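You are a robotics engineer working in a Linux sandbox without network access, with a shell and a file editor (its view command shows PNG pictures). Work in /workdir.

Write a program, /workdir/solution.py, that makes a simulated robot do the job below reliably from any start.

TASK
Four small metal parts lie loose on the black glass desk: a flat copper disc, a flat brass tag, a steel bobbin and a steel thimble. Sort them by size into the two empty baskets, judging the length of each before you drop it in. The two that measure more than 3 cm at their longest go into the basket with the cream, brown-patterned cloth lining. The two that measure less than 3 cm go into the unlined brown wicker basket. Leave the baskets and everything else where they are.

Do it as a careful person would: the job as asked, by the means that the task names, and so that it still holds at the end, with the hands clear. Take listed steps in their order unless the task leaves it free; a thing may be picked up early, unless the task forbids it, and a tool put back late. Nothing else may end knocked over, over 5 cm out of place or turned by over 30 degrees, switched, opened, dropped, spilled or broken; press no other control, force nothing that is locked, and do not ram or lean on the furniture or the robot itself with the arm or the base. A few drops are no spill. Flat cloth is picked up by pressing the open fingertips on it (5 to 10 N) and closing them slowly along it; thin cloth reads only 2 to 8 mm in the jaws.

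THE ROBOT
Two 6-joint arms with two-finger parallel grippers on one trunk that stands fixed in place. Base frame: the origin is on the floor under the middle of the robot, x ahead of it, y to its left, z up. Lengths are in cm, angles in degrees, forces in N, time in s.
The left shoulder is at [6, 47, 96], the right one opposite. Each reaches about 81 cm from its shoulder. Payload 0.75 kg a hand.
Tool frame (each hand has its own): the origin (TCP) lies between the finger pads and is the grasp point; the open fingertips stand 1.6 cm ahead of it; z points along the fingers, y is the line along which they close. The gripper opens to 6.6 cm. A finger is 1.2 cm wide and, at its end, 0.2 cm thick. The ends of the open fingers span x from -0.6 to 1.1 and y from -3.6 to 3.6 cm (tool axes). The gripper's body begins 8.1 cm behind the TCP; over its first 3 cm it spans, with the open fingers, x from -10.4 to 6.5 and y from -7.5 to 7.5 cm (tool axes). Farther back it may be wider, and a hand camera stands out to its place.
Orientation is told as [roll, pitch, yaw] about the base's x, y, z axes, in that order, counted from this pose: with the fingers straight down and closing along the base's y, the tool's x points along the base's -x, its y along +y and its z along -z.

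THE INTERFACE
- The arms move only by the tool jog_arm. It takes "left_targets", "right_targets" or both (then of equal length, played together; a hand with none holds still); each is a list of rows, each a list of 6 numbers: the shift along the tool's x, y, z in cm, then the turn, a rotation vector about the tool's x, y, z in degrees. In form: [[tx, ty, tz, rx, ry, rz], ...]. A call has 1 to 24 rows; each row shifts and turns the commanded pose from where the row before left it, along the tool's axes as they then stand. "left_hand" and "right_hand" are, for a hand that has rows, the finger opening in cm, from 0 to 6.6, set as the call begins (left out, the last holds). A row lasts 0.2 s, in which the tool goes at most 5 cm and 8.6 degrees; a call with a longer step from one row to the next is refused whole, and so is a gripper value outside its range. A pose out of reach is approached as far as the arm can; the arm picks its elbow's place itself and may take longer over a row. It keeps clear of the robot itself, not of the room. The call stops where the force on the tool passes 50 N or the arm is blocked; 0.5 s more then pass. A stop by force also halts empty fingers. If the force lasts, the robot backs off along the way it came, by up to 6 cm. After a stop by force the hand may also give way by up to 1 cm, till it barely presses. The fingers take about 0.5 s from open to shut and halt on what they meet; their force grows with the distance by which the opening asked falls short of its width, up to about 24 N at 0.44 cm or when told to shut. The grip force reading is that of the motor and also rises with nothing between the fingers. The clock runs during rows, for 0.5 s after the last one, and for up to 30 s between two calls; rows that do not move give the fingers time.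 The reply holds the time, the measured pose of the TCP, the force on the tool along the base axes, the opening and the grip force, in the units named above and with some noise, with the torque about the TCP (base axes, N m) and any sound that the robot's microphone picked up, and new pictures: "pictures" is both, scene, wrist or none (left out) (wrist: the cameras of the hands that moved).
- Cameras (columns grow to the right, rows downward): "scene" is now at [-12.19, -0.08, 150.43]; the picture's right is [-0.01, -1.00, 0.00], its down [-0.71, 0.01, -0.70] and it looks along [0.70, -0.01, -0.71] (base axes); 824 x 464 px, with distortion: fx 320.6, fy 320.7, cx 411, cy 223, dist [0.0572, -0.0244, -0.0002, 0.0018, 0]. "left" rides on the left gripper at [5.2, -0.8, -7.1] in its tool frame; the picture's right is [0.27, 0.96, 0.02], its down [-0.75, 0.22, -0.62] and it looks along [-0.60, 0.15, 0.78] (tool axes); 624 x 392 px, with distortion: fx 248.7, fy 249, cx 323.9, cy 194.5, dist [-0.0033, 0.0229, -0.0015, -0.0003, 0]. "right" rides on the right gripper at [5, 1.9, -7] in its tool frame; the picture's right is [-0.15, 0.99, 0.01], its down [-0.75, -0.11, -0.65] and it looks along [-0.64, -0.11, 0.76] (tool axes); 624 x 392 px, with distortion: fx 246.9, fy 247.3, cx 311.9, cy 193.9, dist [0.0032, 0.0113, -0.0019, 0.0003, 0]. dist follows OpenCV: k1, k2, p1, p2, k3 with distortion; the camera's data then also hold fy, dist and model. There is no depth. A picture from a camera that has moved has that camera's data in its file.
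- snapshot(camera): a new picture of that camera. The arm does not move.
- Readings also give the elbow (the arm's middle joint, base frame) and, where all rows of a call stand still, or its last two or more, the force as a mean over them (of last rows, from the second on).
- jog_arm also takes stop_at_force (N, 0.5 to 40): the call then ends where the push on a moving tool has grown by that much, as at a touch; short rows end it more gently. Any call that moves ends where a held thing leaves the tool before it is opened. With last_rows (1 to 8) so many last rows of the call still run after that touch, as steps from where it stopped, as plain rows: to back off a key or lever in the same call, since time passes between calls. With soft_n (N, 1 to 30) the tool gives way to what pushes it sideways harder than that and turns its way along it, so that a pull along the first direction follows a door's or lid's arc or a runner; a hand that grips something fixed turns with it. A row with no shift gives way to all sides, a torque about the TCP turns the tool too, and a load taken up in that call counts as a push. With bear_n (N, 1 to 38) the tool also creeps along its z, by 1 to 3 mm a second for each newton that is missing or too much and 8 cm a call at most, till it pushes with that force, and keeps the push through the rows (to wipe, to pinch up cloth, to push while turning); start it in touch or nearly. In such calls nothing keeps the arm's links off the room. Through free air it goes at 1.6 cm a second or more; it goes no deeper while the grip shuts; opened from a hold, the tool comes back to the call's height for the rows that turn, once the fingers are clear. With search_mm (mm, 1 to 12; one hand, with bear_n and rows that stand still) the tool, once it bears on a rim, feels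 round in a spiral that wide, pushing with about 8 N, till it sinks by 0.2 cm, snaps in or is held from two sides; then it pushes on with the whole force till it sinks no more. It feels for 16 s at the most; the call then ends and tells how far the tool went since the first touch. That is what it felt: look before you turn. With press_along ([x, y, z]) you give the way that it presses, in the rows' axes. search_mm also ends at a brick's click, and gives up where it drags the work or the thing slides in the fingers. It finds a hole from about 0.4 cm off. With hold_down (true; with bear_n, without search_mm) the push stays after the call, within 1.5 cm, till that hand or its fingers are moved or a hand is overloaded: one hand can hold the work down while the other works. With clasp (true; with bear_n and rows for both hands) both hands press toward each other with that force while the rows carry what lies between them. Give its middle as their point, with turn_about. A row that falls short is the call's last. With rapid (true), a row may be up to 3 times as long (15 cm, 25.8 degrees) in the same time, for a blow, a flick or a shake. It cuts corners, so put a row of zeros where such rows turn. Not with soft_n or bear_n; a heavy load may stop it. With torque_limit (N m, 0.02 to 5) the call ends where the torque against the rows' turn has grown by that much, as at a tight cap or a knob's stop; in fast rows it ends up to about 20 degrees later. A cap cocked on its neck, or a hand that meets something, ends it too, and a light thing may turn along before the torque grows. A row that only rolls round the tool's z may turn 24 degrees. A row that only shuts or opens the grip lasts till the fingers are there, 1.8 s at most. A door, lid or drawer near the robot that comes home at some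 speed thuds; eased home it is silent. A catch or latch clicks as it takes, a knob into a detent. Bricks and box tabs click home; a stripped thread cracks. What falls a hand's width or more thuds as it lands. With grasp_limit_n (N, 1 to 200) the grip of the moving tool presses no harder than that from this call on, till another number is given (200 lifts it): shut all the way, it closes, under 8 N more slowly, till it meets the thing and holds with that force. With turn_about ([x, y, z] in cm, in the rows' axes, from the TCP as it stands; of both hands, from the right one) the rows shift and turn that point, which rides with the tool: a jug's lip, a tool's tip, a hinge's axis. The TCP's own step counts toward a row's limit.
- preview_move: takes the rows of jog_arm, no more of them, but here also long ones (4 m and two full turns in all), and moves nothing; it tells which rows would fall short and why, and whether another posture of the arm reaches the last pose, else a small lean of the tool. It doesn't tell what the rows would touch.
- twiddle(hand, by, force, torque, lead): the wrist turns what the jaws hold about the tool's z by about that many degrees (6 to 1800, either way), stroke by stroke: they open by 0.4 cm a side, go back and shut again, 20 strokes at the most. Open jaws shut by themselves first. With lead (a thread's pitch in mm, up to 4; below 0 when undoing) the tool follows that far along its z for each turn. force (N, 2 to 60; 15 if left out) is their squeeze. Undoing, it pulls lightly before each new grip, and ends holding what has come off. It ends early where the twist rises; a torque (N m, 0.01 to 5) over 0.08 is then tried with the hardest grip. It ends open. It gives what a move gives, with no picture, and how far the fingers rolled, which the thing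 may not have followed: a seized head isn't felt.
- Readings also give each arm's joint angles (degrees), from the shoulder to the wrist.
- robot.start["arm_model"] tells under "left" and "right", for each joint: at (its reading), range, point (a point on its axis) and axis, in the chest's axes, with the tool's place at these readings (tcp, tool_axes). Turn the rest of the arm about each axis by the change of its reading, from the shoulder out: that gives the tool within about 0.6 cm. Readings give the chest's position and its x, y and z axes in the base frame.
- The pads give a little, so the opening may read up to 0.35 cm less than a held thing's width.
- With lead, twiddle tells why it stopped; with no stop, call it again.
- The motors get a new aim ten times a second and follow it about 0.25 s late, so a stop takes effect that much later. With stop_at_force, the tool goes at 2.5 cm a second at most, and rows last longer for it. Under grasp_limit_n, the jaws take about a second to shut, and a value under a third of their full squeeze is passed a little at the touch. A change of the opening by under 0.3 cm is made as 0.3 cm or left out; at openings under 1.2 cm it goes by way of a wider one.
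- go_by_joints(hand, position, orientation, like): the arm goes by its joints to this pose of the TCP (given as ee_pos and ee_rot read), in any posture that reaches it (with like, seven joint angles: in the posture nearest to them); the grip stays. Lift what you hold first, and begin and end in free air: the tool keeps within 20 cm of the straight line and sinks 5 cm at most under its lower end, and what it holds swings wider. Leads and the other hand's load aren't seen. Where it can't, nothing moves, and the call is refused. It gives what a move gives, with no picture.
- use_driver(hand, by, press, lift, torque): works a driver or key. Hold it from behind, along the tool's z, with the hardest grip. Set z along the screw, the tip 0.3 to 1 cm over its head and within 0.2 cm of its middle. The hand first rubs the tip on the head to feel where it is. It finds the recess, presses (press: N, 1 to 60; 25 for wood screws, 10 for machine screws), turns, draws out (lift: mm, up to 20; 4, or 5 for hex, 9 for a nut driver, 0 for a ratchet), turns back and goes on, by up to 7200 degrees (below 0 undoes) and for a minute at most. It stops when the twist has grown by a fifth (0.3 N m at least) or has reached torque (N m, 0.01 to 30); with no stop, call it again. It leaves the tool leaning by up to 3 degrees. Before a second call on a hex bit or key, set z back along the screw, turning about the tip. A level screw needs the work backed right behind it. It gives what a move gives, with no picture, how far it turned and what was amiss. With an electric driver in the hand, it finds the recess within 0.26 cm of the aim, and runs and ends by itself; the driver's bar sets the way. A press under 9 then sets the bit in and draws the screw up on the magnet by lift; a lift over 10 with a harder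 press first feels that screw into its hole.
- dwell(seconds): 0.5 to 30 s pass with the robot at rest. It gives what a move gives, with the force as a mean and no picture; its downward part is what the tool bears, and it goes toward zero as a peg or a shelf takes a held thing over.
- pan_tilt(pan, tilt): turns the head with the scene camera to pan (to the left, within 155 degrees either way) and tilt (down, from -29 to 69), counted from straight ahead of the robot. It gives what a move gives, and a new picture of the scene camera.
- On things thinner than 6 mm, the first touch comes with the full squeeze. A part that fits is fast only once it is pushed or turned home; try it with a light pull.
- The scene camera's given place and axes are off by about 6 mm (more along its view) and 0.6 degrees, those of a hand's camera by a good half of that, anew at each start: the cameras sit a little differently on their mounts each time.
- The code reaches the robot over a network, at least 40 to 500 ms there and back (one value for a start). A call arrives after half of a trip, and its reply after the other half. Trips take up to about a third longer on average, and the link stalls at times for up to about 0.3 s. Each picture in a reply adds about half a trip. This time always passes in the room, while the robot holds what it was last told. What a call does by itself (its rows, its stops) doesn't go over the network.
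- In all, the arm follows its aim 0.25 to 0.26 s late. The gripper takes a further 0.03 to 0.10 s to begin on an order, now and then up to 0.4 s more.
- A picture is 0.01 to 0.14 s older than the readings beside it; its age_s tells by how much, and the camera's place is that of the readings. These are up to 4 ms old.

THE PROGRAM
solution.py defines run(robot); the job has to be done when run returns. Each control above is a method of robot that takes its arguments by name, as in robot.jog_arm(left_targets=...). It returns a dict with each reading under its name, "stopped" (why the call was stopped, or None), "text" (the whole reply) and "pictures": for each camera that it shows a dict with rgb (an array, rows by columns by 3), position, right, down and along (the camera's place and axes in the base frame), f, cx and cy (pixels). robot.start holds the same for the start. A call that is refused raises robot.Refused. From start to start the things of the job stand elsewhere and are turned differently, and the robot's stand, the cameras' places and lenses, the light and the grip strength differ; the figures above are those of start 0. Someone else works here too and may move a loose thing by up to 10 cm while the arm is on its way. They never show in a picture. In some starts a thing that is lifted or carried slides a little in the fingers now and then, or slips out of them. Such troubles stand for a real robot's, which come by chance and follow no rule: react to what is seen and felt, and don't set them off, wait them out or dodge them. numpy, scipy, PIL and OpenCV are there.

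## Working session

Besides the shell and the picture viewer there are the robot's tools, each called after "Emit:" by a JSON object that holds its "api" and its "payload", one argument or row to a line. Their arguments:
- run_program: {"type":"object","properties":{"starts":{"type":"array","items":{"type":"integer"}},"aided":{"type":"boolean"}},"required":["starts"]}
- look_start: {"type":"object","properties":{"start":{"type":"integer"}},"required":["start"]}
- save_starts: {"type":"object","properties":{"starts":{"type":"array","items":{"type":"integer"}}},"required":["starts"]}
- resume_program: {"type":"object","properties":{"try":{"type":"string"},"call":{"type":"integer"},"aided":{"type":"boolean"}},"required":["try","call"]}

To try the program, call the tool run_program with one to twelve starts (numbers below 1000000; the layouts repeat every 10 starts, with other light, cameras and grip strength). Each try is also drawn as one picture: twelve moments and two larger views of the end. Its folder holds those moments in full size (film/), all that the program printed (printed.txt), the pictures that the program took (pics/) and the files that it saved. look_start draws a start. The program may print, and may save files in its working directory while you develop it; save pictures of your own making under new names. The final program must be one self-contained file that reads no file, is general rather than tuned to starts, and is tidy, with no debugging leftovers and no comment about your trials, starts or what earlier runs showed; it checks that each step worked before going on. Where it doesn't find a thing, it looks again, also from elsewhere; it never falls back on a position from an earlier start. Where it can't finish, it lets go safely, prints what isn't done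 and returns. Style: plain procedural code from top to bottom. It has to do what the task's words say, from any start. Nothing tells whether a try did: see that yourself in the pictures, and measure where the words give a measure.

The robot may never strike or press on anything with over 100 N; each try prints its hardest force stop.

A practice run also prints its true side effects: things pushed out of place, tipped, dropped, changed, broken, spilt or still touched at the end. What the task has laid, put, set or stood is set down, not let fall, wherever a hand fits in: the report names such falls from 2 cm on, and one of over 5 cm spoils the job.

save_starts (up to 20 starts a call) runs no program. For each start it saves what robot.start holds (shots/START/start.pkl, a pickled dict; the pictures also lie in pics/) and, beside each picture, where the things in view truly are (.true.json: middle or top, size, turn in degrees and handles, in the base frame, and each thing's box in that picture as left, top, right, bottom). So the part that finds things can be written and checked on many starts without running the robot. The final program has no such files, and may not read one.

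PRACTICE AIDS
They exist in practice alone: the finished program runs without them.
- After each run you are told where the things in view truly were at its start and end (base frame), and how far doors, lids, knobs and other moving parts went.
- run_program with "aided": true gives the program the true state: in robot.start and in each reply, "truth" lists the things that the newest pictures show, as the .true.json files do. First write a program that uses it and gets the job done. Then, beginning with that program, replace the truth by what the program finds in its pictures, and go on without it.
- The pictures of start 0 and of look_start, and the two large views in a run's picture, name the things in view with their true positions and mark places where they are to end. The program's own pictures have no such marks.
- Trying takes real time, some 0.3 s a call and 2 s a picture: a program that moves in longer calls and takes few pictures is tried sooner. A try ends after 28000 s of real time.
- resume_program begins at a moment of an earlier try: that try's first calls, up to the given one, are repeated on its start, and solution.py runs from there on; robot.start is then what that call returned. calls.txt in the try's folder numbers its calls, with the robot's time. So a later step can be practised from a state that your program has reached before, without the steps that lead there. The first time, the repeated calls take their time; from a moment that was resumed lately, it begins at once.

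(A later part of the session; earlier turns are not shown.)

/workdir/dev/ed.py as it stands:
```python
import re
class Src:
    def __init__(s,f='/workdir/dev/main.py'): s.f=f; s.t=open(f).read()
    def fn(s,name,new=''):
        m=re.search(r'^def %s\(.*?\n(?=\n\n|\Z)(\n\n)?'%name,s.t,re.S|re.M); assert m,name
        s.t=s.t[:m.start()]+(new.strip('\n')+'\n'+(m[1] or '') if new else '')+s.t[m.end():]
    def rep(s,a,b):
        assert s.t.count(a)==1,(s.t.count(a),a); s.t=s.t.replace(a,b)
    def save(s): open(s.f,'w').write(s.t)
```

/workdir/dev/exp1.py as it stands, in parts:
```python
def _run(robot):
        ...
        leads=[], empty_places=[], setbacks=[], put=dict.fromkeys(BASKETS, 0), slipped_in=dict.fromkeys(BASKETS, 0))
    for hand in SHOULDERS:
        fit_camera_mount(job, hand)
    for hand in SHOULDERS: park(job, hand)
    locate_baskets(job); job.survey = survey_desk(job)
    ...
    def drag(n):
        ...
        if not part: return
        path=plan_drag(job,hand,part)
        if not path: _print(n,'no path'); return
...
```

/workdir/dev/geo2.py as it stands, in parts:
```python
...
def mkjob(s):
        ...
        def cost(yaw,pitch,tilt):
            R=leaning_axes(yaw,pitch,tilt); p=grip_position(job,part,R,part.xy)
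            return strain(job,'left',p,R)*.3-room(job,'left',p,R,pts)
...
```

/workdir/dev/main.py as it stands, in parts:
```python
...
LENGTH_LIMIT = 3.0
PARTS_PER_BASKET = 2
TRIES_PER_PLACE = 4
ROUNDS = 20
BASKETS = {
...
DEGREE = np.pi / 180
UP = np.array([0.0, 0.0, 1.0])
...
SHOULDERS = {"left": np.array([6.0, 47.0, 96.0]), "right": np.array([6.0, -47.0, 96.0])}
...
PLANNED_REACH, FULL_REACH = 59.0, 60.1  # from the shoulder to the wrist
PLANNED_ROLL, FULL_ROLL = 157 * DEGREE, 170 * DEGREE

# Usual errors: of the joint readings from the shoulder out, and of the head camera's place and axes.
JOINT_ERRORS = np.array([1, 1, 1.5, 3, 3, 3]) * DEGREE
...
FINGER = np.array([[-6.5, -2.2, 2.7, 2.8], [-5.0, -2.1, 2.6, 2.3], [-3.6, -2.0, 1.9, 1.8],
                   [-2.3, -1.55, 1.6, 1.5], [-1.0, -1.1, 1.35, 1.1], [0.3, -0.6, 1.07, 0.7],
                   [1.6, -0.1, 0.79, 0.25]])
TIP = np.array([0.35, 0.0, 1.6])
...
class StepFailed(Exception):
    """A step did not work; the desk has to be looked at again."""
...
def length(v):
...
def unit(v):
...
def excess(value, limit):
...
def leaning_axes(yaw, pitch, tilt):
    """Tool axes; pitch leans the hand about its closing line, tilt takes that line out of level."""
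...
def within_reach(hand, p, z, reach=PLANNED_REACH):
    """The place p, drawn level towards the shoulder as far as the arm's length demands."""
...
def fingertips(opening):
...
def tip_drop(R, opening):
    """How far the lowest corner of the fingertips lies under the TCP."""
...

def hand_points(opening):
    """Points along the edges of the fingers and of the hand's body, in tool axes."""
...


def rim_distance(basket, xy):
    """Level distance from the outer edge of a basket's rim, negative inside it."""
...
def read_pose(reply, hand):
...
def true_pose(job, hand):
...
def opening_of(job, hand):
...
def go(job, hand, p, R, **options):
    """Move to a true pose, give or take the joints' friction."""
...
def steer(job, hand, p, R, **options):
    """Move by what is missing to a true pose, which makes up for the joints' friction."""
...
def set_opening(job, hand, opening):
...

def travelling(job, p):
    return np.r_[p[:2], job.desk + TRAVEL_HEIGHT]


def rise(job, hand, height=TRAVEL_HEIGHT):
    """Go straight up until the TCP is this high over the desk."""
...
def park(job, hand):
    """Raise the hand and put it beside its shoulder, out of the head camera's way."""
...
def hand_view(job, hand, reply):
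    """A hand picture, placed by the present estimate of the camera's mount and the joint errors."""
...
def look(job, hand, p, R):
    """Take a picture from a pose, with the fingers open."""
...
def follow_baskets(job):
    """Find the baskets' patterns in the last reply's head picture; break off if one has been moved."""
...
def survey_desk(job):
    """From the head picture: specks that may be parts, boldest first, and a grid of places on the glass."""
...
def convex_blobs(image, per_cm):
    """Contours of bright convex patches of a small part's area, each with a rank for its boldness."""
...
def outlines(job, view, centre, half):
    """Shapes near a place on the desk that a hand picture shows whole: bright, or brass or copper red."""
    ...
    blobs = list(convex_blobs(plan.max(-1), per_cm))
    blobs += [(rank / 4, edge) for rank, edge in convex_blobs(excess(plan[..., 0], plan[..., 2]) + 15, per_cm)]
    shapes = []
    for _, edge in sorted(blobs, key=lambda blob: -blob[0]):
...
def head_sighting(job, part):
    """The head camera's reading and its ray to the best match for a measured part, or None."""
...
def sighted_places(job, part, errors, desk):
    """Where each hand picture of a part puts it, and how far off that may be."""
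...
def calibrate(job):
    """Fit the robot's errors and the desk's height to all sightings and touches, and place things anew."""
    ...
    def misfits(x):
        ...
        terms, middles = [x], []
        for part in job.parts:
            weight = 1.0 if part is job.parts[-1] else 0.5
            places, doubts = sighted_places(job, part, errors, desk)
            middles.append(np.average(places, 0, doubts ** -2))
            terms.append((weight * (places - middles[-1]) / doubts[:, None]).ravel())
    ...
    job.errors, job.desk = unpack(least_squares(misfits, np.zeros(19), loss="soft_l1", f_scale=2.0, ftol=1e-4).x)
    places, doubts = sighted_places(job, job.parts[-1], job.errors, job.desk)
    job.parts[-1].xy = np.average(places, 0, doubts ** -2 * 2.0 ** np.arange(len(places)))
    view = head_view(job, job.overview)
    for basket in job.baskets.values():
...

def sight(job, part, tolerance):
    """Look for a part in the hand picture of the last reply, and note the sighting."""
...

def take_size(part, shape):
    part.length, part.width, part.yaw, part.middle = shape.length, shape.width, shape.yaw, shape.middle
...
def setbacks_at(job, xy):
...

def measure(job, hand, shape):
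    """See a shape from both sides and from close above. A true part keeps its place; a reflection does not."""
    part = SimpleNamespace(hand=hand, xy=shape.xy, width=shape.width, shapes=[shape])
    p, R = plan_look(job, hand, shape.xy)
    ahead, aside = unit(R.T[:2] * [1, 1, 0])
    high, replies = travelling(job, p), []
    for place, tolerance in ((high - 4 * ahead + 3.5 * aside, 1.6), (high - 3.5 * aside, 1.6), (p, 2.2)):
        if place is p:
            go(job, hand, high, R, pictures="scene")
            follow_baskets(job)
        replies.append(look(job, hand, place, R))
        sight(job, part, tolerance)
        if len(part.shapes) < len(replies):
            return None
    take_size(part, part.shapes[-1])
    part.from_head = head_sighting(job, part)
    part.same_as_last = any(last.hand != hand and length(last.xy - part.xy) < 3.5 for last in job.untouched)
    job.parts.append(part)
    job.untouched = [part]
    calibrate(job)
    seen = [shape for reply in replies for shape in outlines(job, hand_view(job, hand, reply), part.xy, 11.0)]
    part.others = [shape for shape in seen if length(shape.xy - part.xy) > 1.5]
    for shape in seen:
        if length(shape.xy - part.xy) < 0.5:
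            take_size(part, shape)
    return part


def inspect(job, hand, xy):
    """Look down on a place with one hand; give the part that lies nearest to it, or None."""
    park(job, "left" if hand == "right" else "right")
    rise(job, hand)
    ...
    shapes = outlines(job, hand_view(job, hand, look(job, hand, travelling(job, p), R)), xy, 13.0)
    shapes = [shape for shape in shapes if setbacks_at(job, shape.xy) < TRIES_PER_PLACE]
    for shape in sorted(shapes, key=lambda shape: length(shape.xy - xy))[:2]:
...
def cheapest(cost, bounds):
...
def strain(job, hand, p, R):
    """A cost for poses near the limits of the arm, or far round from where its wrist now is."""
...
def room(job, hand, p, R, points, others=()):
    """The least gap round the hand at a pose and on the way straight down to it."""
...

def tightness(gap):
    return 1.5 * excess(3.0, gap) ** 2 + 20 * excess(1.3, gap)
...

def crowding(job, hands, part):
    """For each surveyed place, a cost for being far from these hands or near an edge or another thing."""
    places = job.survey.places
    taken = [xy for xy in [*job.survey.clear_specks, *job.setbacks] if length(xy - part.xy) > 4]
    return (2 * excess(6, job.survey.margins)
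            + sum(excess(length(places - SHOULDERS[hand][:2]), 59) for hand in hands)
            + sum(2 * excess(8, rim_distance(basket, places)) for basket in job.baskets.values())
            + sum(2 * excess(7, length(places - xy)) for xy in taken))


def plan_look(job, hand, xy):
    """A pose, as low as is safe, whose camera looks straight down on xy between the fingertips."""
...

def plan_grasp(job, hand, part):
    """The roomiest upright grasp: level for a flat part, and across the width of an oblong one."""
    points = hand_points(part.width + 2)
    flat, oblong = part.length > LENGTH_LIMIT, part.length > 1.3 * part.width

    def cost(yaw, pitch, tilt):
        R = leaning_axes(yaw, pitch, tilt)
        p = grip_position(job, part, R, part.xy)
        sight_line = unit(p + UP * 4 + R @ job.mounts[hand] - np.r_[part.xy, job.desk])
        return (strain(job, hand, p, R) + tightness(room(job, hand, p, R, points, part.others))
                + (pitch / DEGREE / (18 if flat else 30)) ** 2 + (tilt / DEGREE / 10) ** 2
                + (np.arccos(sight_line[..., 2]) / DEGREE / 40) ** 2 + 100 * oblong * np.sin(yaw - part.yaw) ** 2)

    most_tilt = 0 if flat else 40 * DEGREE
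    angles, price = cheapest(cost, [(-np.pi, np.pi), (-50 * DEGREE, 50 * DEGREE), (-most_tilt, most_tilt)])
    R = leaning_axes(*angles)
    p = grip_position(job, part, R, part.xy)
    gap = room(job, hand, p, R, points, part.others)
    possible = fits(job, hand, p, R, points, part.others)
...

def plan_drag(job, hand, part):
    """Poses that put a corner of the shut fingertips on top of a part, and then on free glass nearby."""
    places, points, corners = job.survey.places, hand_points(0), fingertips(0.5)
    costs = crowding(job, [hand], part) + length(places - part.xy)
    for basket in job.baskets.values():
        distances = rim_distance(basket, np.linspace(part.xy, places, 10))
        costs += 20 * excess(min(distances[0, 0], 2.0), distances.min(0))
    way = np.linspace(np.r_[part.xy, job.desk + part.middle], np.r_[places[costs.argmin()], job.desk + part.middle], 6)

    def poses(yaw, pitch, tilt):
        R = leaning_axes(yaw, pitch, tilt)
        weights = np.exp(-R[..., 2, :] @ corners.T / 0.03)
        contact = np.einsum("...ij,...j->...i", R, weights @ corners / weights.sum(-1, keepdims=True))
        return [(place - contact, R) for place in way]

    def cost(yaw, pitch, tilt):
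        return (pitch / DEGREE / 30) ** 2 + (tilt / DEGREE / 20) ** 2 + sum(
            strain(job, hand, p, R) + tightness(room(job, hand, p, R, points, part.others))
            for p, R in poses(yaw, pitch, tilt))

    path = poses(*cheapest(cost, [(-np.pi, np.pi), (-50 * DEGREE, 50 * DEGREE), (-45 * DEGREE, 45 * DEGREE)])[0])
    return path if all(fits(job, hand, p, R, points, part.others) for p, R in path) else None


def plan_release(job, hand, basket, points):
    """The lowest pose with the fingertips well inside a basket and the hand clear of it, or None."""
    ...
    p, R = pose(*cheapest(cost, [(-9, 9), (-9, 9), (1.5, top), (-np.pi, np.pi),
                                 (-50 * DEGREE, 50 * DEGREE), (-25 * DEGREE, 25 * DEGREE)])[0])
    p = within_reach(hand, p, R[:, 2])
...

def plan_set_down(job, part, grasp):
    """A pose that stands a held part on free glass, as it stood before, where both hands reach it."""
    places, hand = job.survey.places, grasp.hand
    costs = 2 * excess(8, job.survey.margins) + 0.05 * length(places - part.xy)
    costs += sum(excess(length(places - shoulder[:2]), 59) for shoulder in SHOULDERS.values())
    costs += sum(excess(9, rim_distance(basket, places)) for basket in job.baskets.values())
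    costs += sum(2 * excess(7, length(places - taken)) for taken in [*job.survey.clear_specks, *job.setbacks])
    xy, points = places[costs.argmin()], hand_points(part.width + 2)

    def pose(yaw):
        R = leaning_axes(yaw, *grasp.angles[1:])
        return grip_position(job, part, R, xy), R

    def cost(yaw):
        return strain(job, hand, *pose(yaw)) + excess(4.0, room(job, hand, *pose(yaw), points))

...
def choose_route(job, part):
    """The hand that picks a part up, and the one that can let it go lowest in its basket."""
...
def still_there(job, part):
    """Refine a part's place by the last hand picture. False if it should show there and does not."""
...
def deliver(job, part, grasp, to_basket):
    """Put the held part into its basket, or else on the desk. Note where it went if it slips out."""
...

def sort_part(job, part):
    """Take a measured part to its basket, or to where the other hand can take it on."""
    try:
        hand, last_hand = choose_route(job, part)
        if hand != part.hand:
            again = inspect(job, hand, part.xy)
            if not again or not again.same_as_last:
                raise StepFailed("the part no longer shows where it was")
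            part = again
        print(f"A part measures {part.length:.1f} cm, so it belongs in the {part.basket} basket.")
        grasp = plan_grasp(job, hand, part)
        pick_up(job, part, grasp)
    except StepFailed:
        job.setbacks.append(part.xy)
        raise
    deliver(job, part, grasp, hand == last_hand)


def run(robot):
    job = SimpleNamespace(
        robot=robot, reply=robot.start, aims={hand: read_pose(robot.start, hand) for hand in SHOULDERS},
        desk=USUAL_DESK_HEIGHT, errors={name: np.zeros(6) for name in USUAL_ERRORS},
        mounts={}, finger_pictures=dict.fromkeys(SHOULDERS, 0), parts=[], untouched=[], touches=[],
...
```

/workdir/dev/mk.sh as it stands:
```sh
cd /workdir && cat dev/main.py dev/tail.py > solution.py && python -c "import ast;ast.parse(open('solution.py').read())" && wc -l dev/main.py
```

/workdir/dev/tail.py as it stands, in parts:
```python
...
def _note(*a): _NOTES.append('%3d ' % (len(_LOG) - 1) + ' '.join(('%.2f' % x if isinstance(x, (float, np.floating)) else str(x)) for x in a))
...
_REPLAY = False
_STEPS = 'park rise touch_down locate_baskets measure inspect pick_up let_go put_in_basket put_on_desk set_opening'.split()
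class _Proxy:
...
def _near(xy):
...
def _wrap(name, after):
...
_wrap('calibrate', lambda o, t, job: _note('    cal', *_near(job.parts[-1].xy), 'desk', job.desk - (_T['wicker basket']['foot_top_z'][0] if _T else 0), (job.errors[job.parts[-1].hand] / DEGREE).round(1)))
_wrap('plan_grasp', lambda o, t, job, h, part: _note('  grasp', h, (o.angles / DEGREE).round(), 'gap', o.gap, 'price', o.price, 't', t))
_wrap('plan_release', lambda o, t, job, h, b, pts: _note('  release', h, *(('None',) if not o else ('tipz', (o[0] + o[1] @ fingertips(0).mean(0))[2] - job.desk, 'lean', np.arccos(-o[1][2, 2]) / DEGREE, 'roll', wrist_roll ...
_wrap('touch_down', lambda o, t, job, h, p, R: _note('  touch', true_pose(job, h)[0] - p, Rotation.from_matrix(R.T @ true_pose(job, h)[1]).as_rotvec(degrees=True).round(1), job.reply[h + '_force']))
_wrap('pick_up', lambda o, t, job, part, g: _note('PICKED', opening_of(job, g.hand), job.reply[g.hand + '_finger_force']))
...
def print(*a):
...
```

View /workdir/dev/a.png

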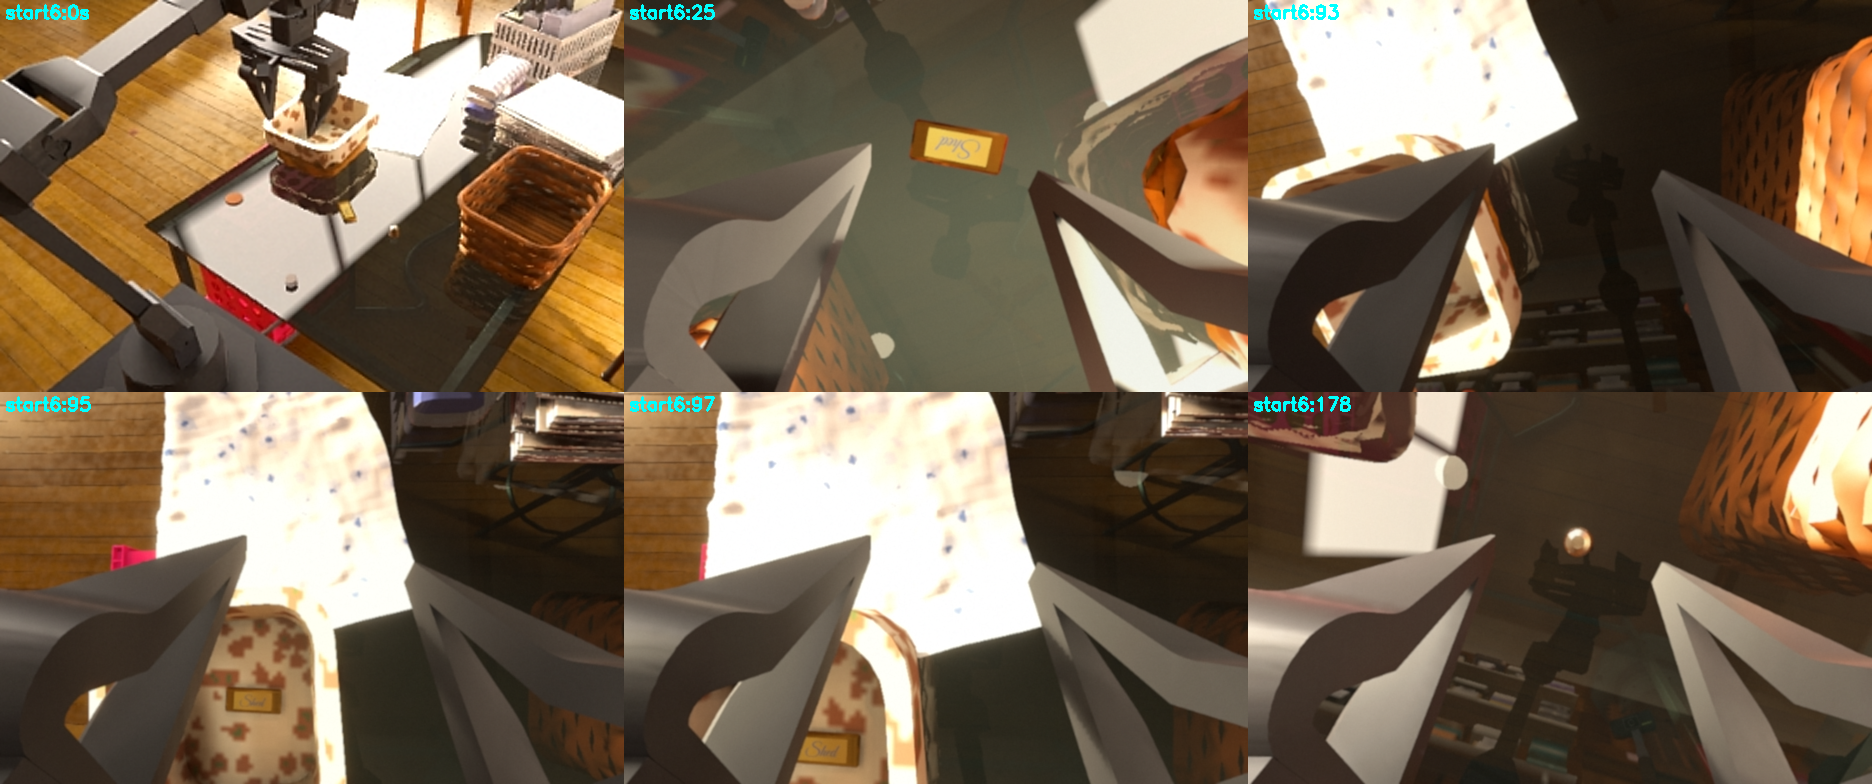

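```bash
cd /workdir/dev; cat > e.py <<'E'
from ed import *
s=Src()
s.rep('''    blobs += [(rank / 4, edge) for rank, edge in convex_blobs(excess(plan[..., 0], plan[..., 2]) + 15, per_cm)]
''','''    redness = excess(plan[..., 0], 1.5 * plan[..., 2])
    blobs += [(rank / 4, edge) for rank, edge in convex_blobs(redness + 15, per_cm)]
''')
s.rep('''def sight(job''','''def lies_on_desk(job, part):
    """Whether the lines of sight to a shape cross at the height of a part, not under or over it."""
    lifts = np.arange(-3, 5, 0.1)
    spreads = [sighted_places(job, part, job.errors, job.desk + lift)[0].var(0).sum() for lift in lifts]
    return (-2.0 if part.from_head else -1.25) < lifts[np.argmin(spreads)] < 2.0


def sight(job''')
s.fn('measure','''
def measure(job, hand, shape):
    """See a shape from both sides and from close above. A true part keeps its place; a reflection does not."""
    part = SimpleNamespace(hand=hand, xy=shape.xy, width=shape.width, shapes=[shape])
    p, R = plan_look(job, hand, shape.xy)
    ahead, aside = unit(R.T[:2] * [1, 1, 0])
    high, replies = travelling(job, p), []
    for place, tolerance in ((high - 4 * ahead + 3.5 * aside, 1.6), (high - 3.5 * aside, 1.6), (p, 2.2)):
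        if place is p:
            go(job, hand, high, R, pictures="scene")
            follow_baskets(job)
        replies.append(look(job, hand, place, R))
        sight(job, part, tolerance)
        if len(part.shapes) < len(replies):
            return None
    take_size(part, part.shapes)
    part.from_head = head_sighting(job, part)
    part.same_as_last = any(last.hand != hand and length(last.xy - part.xy) < 3.5 for last in job.untouched)
    job.parts.append(part)
    calibrate(job)
    if not lies_on_desk(job, part):
        job.parts.pop()
        calibrate(job)
        return None
    job.untouched = [part]
    seen = [shape for reply in replies for shape in outlines(job, hand_view(job, hand, reply), part.xy, 11.0)]
    part.others = [shape for shape in seen if length(shape.xy - part.xy) > 1.5
                   and sum(length(shape.xy - other.xy) < 0.8 for other in seen) > 1]
    take_size(part, [shape for shape in seen if length(shape.xy - part.xy) < 0.5] or part.shapes)
    return part
''')
s.fn('take_size','''
def take_size(part, shapes):
    """Give a part the size of the median one of its sightings, and choose its basket by that length."""
    shape = sorted(shapes, key=lambda shape: shape.length)[(len(shapes) - 1) // 2]
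    part.length, part.width, part.yaw, part.middle = shape.length, shape.width, shape.yaw, shape.middle
    part.basket = "lined" if part.length > LENGTH_LIMIT else "wicker"
''')
s.rep('''    places, doubts = sighted_places(job, job.parts[-1], job.errors, job.desk)
    job.parts[-1].xy = np.average(places, 0, doubts ** -2 * 2.0 ** np.arange(len(places)))
''','''    for part in job.parts:
        places, doubts = sighted_places(job, part, job.errors, job.desk)
        part.xy = np.average(places, 0, doubts ** -2 * 2.0 ** np.arange(len(places)))
''')
s.fn('touch_down','''
def touch_down(job, hand, p, R, slow_from=1.2):
    """Lower the hand to the pose p, R and on in short steps until it stalls; tell how high over p."""
    steer(job, hand, p + UP * (slow_from + 1.6), R)
    steer(job, hand, p + UP * slow_from, R)
    stalls = 0
    while True:
        before, axes = true_pose(job, hand)
        sideways = 0.6 * (p - before)[:2] * (before[2] - p[2] > 0.4 and not stalls)
        steer(job, hand, before + np.r_[sideways, -0.3], axes)
        z = true_pose(job, hand)[0][2]
        stalls = stalls + 1 if before[2] - z < 0.1 else 0
        if stalls >= (1 if z - p[2] < 0.25 else 2):
            return z - p[2]
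        if z < p[2] - 2.0 or job.aims[hand][0][2] < p[2] - 5.0:
            raise StepFailed("the fingers did not meet the desk")
''')
s.fn('tightness','''
def awkwardness(job, hand, p, R, points, part):
    """A cost for working on a part at a pose: for strain, for lack of room and for a slanting view."""
    gap = room(job, hand, p, R, points, part.others)
    sight_line = unit(UP * 4 + R @ (job.mounts[hand] - TIP))
    return (strain(job, hand, p, R) + 1.5 * excess(3.0, gap) ** 2 + 10 * excess(1.3, gap)
            + (np.arccos(sight_line[..., 2]) / DEGREE / 40) ** 2)
''')
s.fn('fits','''
def fits(job, hand, p, R, points):
    return room(job, hand, p, R, points) > -0.3 and length(within_reach(hand, p, R[:, 2]) - p) < 0.5
''')
s.fn('crowding','''
def crowding(job, hands, part):
    """For each surveyed place, a cost for being far from these hands or near an edge or another thing."""
    places = job.survey.places
    taken = [xy for xy in job.survey.clear_specks if length(xy - part.xy) > 4] + job.setbacks
    return (2 * excess(7, job.survey.margins)
            + sum(excess(length(places - SHOULDERS[hand][:2]), 59) for hand in hands)
            + sum(2 * excess(8, rim_distance(basket, places)) for basket in job.baskets.values())
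            + sum(2 * excess(7, length(places - xy)) for xy in taken))
''')
s.fn('grip_position','''
def grip_offset(part, R):
    """From the desk under a part to the TCP, with the fingertips on the desk and the pads' middle on the part."""
    z = np.linspace(-0.6, 1.6, 23)
    x = np.linspace(np.interp(z, FINGER[:, 0], FINGER[:, 1]), np.interp(z, FINGER[:, 0], FINGER[:, 2]), 9)
    pad = np.c_[x.ravel(), np.zeros(x.size), np.tile(z, 9)]
    return UP * tip_drop(R, part.width + 2)[..., None] - lowest_middle(R, pad, part.middle + 0.2) * [1, 1, 0]
''')
s.rep('''def hand_points(''','''def lowest_middle(R, points, depth):
    """From the TCP to the middle of those points of the hand that lie within a depth of the lowest."""
    heights = R[..., 2, :] @ points.T
    weights = excess(depth, heights - heights.min(-1, keepdims=True))
    return np.einsum("...ij,...j->...i", R, weights @ points / weights.sum(-1, keepdims=True))


def hand_points(''')
s.rep('''def travelling(''','''def on_desk(job, xy):
    return np.r_[xy, job.desk]


def travelling(''')
s.fn('plan_grasp','''
def plan_grasp(job, hand, part):
    """The roomiest upright grasp: level for a flat part, and across the width of an oblong one."""
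    points, foot = hand_points(part.width + 2), on_desk(job, part.xy)
    flat, oblong = part.length > LENGTH_LIMIT, part.length > 1.3 * part.width

    def cost(yaw, pitch, tilt):
        R = leaning_axes(yaw, pitch, tilt)
        return (awkwardness(job, hand, foot + grip_offset(part, R), R, points, part) + (tilt / DEGREE / 10) ** 2
                + (pitch / DEGREE / (18 if flat else 30)) ** 2 + 300 * oblong * np.sin(yaw - part.yaw) ** 2)

    most_tilt = 0 if flat else 20 * DEGREE
    angles, price = cheapest(cost, [(-np.pi, np.pi), (-MOST_LEAN, MOST_LEAN), (-most_tilt, most_tilt)])
    R = leaning_axes(*angles)
    offset = grip_offset(part, R)
    return SimpleNamespace(hand=hand, R=R, angles=angles, offset=offset, way_up=UP, opening=part.width + 2,
                           price=price, possible=fits(job, hand, foot + offset, R, points))
''')
s.fn('plan_drag','''
def plan_drag(job, hand, part):
    """A way to put the shut fingertips on top of a part and slide it to free glass nearby, or None."""
    places = job.survey.places
    costs = crowding(job, [hand], part) + np.abs(length(places - part.xy) - 6)
    for basket in job.baskets.values():
        distances = rim_distance(basket, np.linspace(part.xy, places, 10))
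        costs += 20 * excess(min(distances[0, 0], 3.0), distances.min(0))
    shift = np.r_[places[costs.argmin()] - part.xy, 0]
    stations = on_desk(job, part.xy) + np.outer([0, 0.3, 1], shift)
    points = np.array([point for point in hand_points(0) if point[2] < -2])

    def offset(R):
        return UP * part.middle - lowest_middle(R, fingertips(0.5), 0.08) - 0.1 * unit(shift)

    def cost(yaw, pitch, tilt):
        R = leaning_axes(yaw, pitch, tilt)
        return (np.max([awkwardness(job, hand, at + offset(R), R, points, part) for at in stations], axis=0)
                + (pitch / DEGREE / 40) ** 2 + (tilt / DEGREE / 30) ** 2)

    R = leaning_axes(*cheapest(cost, [(-np.pi, np.pi)] + [(-MOST_LEAN, MOST_LEAN)] * 2)[0])
    if not all(fits(job, hand, at + offset(R), R, points) for at in stations):
        return None
    return SimpleNamespace(hand=hand, R=R, offset=offset(R), way_up=UP + 0.35 * unit(shift), opening=0, shift=shift)
''')
s.rep('''PLANNED_ROLL, FULL_ROLL = 157 * DEGREE, 170 * DEGREE
''','''PLANNED_ROLL, FULL_ROLL = 157 * DEGREE, 170 * DEGREE
MOST_LEAN = 50 * DEGREE
''')
s.rep('''(-50 * DEGREE, 50 * DEGREE), (-25 * DEGREE, 25 * DEGREE)])''','''(-MOST_LEAN, MOST_LEAN), (-MOST_LEAN / 2, MOST_LEAN / 2)])''')
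s.fn('plan_set_down','''
def plan_set_down(job, part, grasp):
    """A pose that stands a held part on free glass, as it stood before, where both hands reach it."""
    places, hand, points = job.survey.places, grasp.hand, hand_points(grasp.opening)
    xy = places[np.argmin(crowding(job, SHOULDERS, part) + 0.05 * length(places - part.xy))]

    def pose(yaw):
        R = leaning_axes(yaw, *grasp.angles[1:])
        return on_desk(job, xy) + grip_offset(part, R), R

    def cost(yaw):
        return strain(job, hand, *pose(yaw)) + excess(4.0, room(job, hand, *pose(yaw), points))

    return xy, *pose(*cheapest(cost, [(-np.pi, np.pi)])[0])
''')
s.fn('pick_up','''
def approach(job, part, plan):
    """Come down over a part under the cameras' eyes; give the TCP's place where the fingers meet it."""
    hand, R = plan.hand, plan.R

    def place(lift):
        return on_desk(job, part.xy) + plan.offset + plan.way_up * lift

    rise(job, hand)
    go(job, hand, travelling(job, place(15.0)), R)
    set_opening(job, hand, plan.opening)
    for move, lift in ((go, 15.0), (go, 8.0), (steer, 3.5)):
        move(job, hand, place(lift), R, pictures="both")
        follow_baskets(job)
        if not still_there(job, part) and not setbacks_at(job, part.xy):
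            raise StepFailed("the part no longer shows where it was")
    job.untouched = []
    return place(0.0)


def drag_clear(job, part, drag):
    """Slide a part by a fingertip from where it cannot be gripped to where it can."""
    hand = drag.hand
    if touch_down(job, hand, approach(job, part, drag), drag.R, part.middle + 1.0) > part.middle + 1.0:
        raise StepFailed("the fingers met something above the part")
    start, R = true_pose(job, hand)
    for goal in np.linspace(start, start + drag.shift, int(length(drag.shift)) + 2)[1:]:
        z = true_pose(job, hand)[0][2]
        if z < start[2] - 0.6:
            raise StepFailed("the fingers slid off the part")
        steer(job, hand, np.r_[goal[:2], z], R)
    job.setbacks.append(part.xy)
    job.leads = [part.xy + drag.shift[:2]]


def pick_up(job, part, grasp):
    """Touch the desk on both sides of a part and pinch it."""
    hand = grasp.hand
    if not grasp.possible:
        raise StepFailed("no hand can get at the part")
    if touch_down(job, hand, approach(job, part, grasp), grasp.R) > (0.8 if job.touches else 1.5):
        raise StepFailed("the fingers met something above the desk")
    touch = hand, read_pose(job.reply, hand), opening_of(job, hand)
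    if abs(set_opening(job, hand, 0) - part.width + 0.1) > 1.0:
        set_opening(job, hand, max(opening_of(job, hand), part.width) + 1)
        raise StepFailed("the fingers did not close on the part")
    job.touches.append(touch)
    calibrate(job)
''')
s.fn('sort_part','''
def sort_part(job, part):
    """Take a measured part one step on: clear of a tight spot, to the other hand, or into its basket."""
    try:
        hand, last_hand = choose_route(job, part)
        if hand != part.hand:
            again = inspect(job, hand, part.xy)
            if not again or not again.same_as_last:
                raise StepFailed("the part no longer shows where it was")
            part = again
        print(f"A part measures {part.length:.1f} cm, so it belongs in the {part.basket} basket.")
        grasp = plan_grasp(job, hand, part)
        dearest = DEAREST_GRASPS[min(setbacks_at(job, part.xy), len(DEAREST_GRASPS) - 1)]
        drag = (grasp.price > dearest or not grasp.possible) and plan_drag(job, hand, part)
        if drag:
            return drag_clear(job, part, drag)
        pick_up(job, part, grasp)
    except StepFailed:
        job.setbacks.append(part.xy)
        raise
    deliver(job, part, grasp, hand == last_hand)
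''')
s.rep('TRIES_PER_PLACE = 4\n','DEAREST_GRASPS = (10, 10, 3, np.inf, 3)  # for each try at one place; over this price a part is slid clear first\n')
s.rep('< TRIES_PER_PLACE]','< len(DEAREST_GRASPS)]')
s.rep('ROUNDS = 20','ROUNDS = 28')
s.rep('''    for hand in SHOULDERS:
        park(job, hand)
    for kind''','''    for hand in [*SHOULDERS] * 2:
        try:
            park(job, hand)
        except StepFailed as failure:
            print(f"The {hand} hand did not get clear: {failure}.")
    for kind''')
s.save()
s=Src('tail.py')
s.rep("'gap', o.gap, 'price'","o.possible, 'gap', room(job, h, on_desk(job, part.xy) + o.offset, o.R, hand_points(o.opening), part.others), 'price'")
s.rep("_wrap('plan_release'","""_wrap('plan_drag', lambda o, t, job, h, part: _note('  DRAG', h, *(('None',) if not o else (o.R[:, 2], o.R[:, 1], o.shift, 'gap', room(job, h, on_desk(job, part.xy) + o.offset, o.R, hand_points(0)))), 't', t))
_wrap('lies_on_desk', lambda o, t, job, part: o or _note('  not on desk', part.xy, *_near(part.xy)))
_wrap('plan_release'""")
s.rep("lambda o, t, job, h, p, R: _note('  touch'","lambda o, t, job, h, p, R, *a: _note('  touch'")
s.rep("pick_up let_go","pick_up drag_clear let_go")
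s.save()
E
python e.py; sh mk.sh; cat > t.py <<'E'
from geo2 import *
import pickle,time
for lay,cases in ((3,[((66.4,18.6),1.9,1.9,0),((66.4,19.6),1.9,1.9,0),((66.4,20.6),1.9,1.9,0),((60,21),1.9,1.9,0),((53.5,30),3.6,3.6,0),((52,-12),6,2.6,70),((52,-12),2.2,2.2,70)]),(8,[((57.9,23.1),6,2.6,-67),((66,12),1.9,1.9,0),((66,15),3.6,3.6,0),((66,12),6,2.6,90)])):
  job,T=mkjob(lay); job.errors={'head':np.zeros(6)}; job.overview=pickle.load(open(f'/workdir/shots/{lay}/start.pkl','rb')); job.survey=survey_desk(job)
  for xy,l,w,yaw in cases:
    part=SimpleNamespace(xy=np.array(xy,float),width=w,length=l,middle=1.1 if l<3 else .25,others=[],yaw=yaw*DEGREE)
    hand='left' if xy[1]>0 else 'right'
    g=plan_grasp(job,hand,part); print(xy,l,min(rim_distance(b,part.xy) for b in job.baskets.values()).round(1),(g.angles/DEGREE).round(),g.possible,round(g.price,1),end=' | ')
    t=time.time(); d=plan_drag(job,hand,part); print(round(time.time()-t,1), d and (d.R[:,2],d.R[:,0],d.shift,room(job,hand,on_desk(job,part.xy)+d.offset,d.R,hand_points(0)[hand_points(0)[:,2]<-2]).round(1)))
E
python t.py
```

```text
1133 dev/main.py
(66.4, 18.6) 1.9 2.7 [-168.   39.  -12.] True 35.3 | 0.6 (array([ 0.63,  0.37, -0.69]), array([ 0.09, -0.91, -0.4 ]), array([-10.9,  -5.1,   0. ]), np.float64(1.6))
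(66.4, 19.6) 1.9 1.7 [-73. -27.   7.] False 44.1 | 0.6 (array([ 0.66,  0.42, -0.63]), array([ 0.71, -0.63,  0.31]), array([-10.9,  -6.1,   0. ]), np.float64(1.0))
(66.4, 20.6) 1.9 0.7 [-43. -24.   4.] False 48.0 | 0.6 (array([ 0.63,  0.44, -0.64]), array([ 0.77, -0.33,  0.54]), array([-10.9,  -7.1,   0. ]), np.float64(0.2))
(60, 21) 1.9 0.1 [  2. -10.  11.] False 42.9 | 0.6 (array([ 0.51,  0.59, -0.63]), array([ 0.8 , -0.05,  0.6 ]), array([-6. , -7.5,  0. ]), np.float64(1.0))
(53.5, 30) 3.6 -0.2 [-88.   3.   0.] True 31.5 | 0.6 (array([ 0.69,  0.09, -0.72]), array([ 0.72, -0.04,  0.69]), array([ -4. , -13.5,   0. ]), np.float64(1.2))
(52, -12) 6 2.2 [69. -1.  0.] False 51.5 | 0.5 (array([ 0.56, -0.22, -0.8 ]), array([ 0.78, -0.21,  0.6 ]), array([-5.5,  3. ,  0. ]), np.float64(2.9))
(52, -12) 2.2 2.2 [-21. -21.   1.] True 4.3 | 0.4 (array([ 0.49, -0.24, -0.84]), array([ 0.79, -0.27,  0.54]), array([-5.5,  3. ,  0. ]), np.float64(2.8))
(57.9, 23.1) 6 2.3 [119.  40.   0.] False 40.6 | 0.4 (array([ 0.53,  0.04, -0.84]), array([0.84, 0.04, 0.54]), array([-5.4,  2.4,  0. ]), np.float64(2.8))
(66, 12) 1.9 6.4 [  8. -45.   1.] True 6.0 | 0.6 (array([ 0.54, -0.06, -0.84]), array([-0.3 , -0.95, -0.13]), array([-13.5,  -3. ,   0. ]), np.float64(2.8))
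(66, 15) 3.6 3.4 [ 21. -50.   0.] True 31.9 | 0.6 (array([ 0.66,  0.22, -0.71]), array([-0.53, -0.54, -0.66]), array([-15. ,  -4.5,   0. ]), np.float64(2.1))
(66, 12) 6 6.4 [106.  50.   0.] False 78.2 | 0.6 (array([ 0.57, -0.03, -0.82]), array([-0.41, -0.87, -0.25]), array([-13.5,  -3. ,   0. ]), np.float64(2.8))
```

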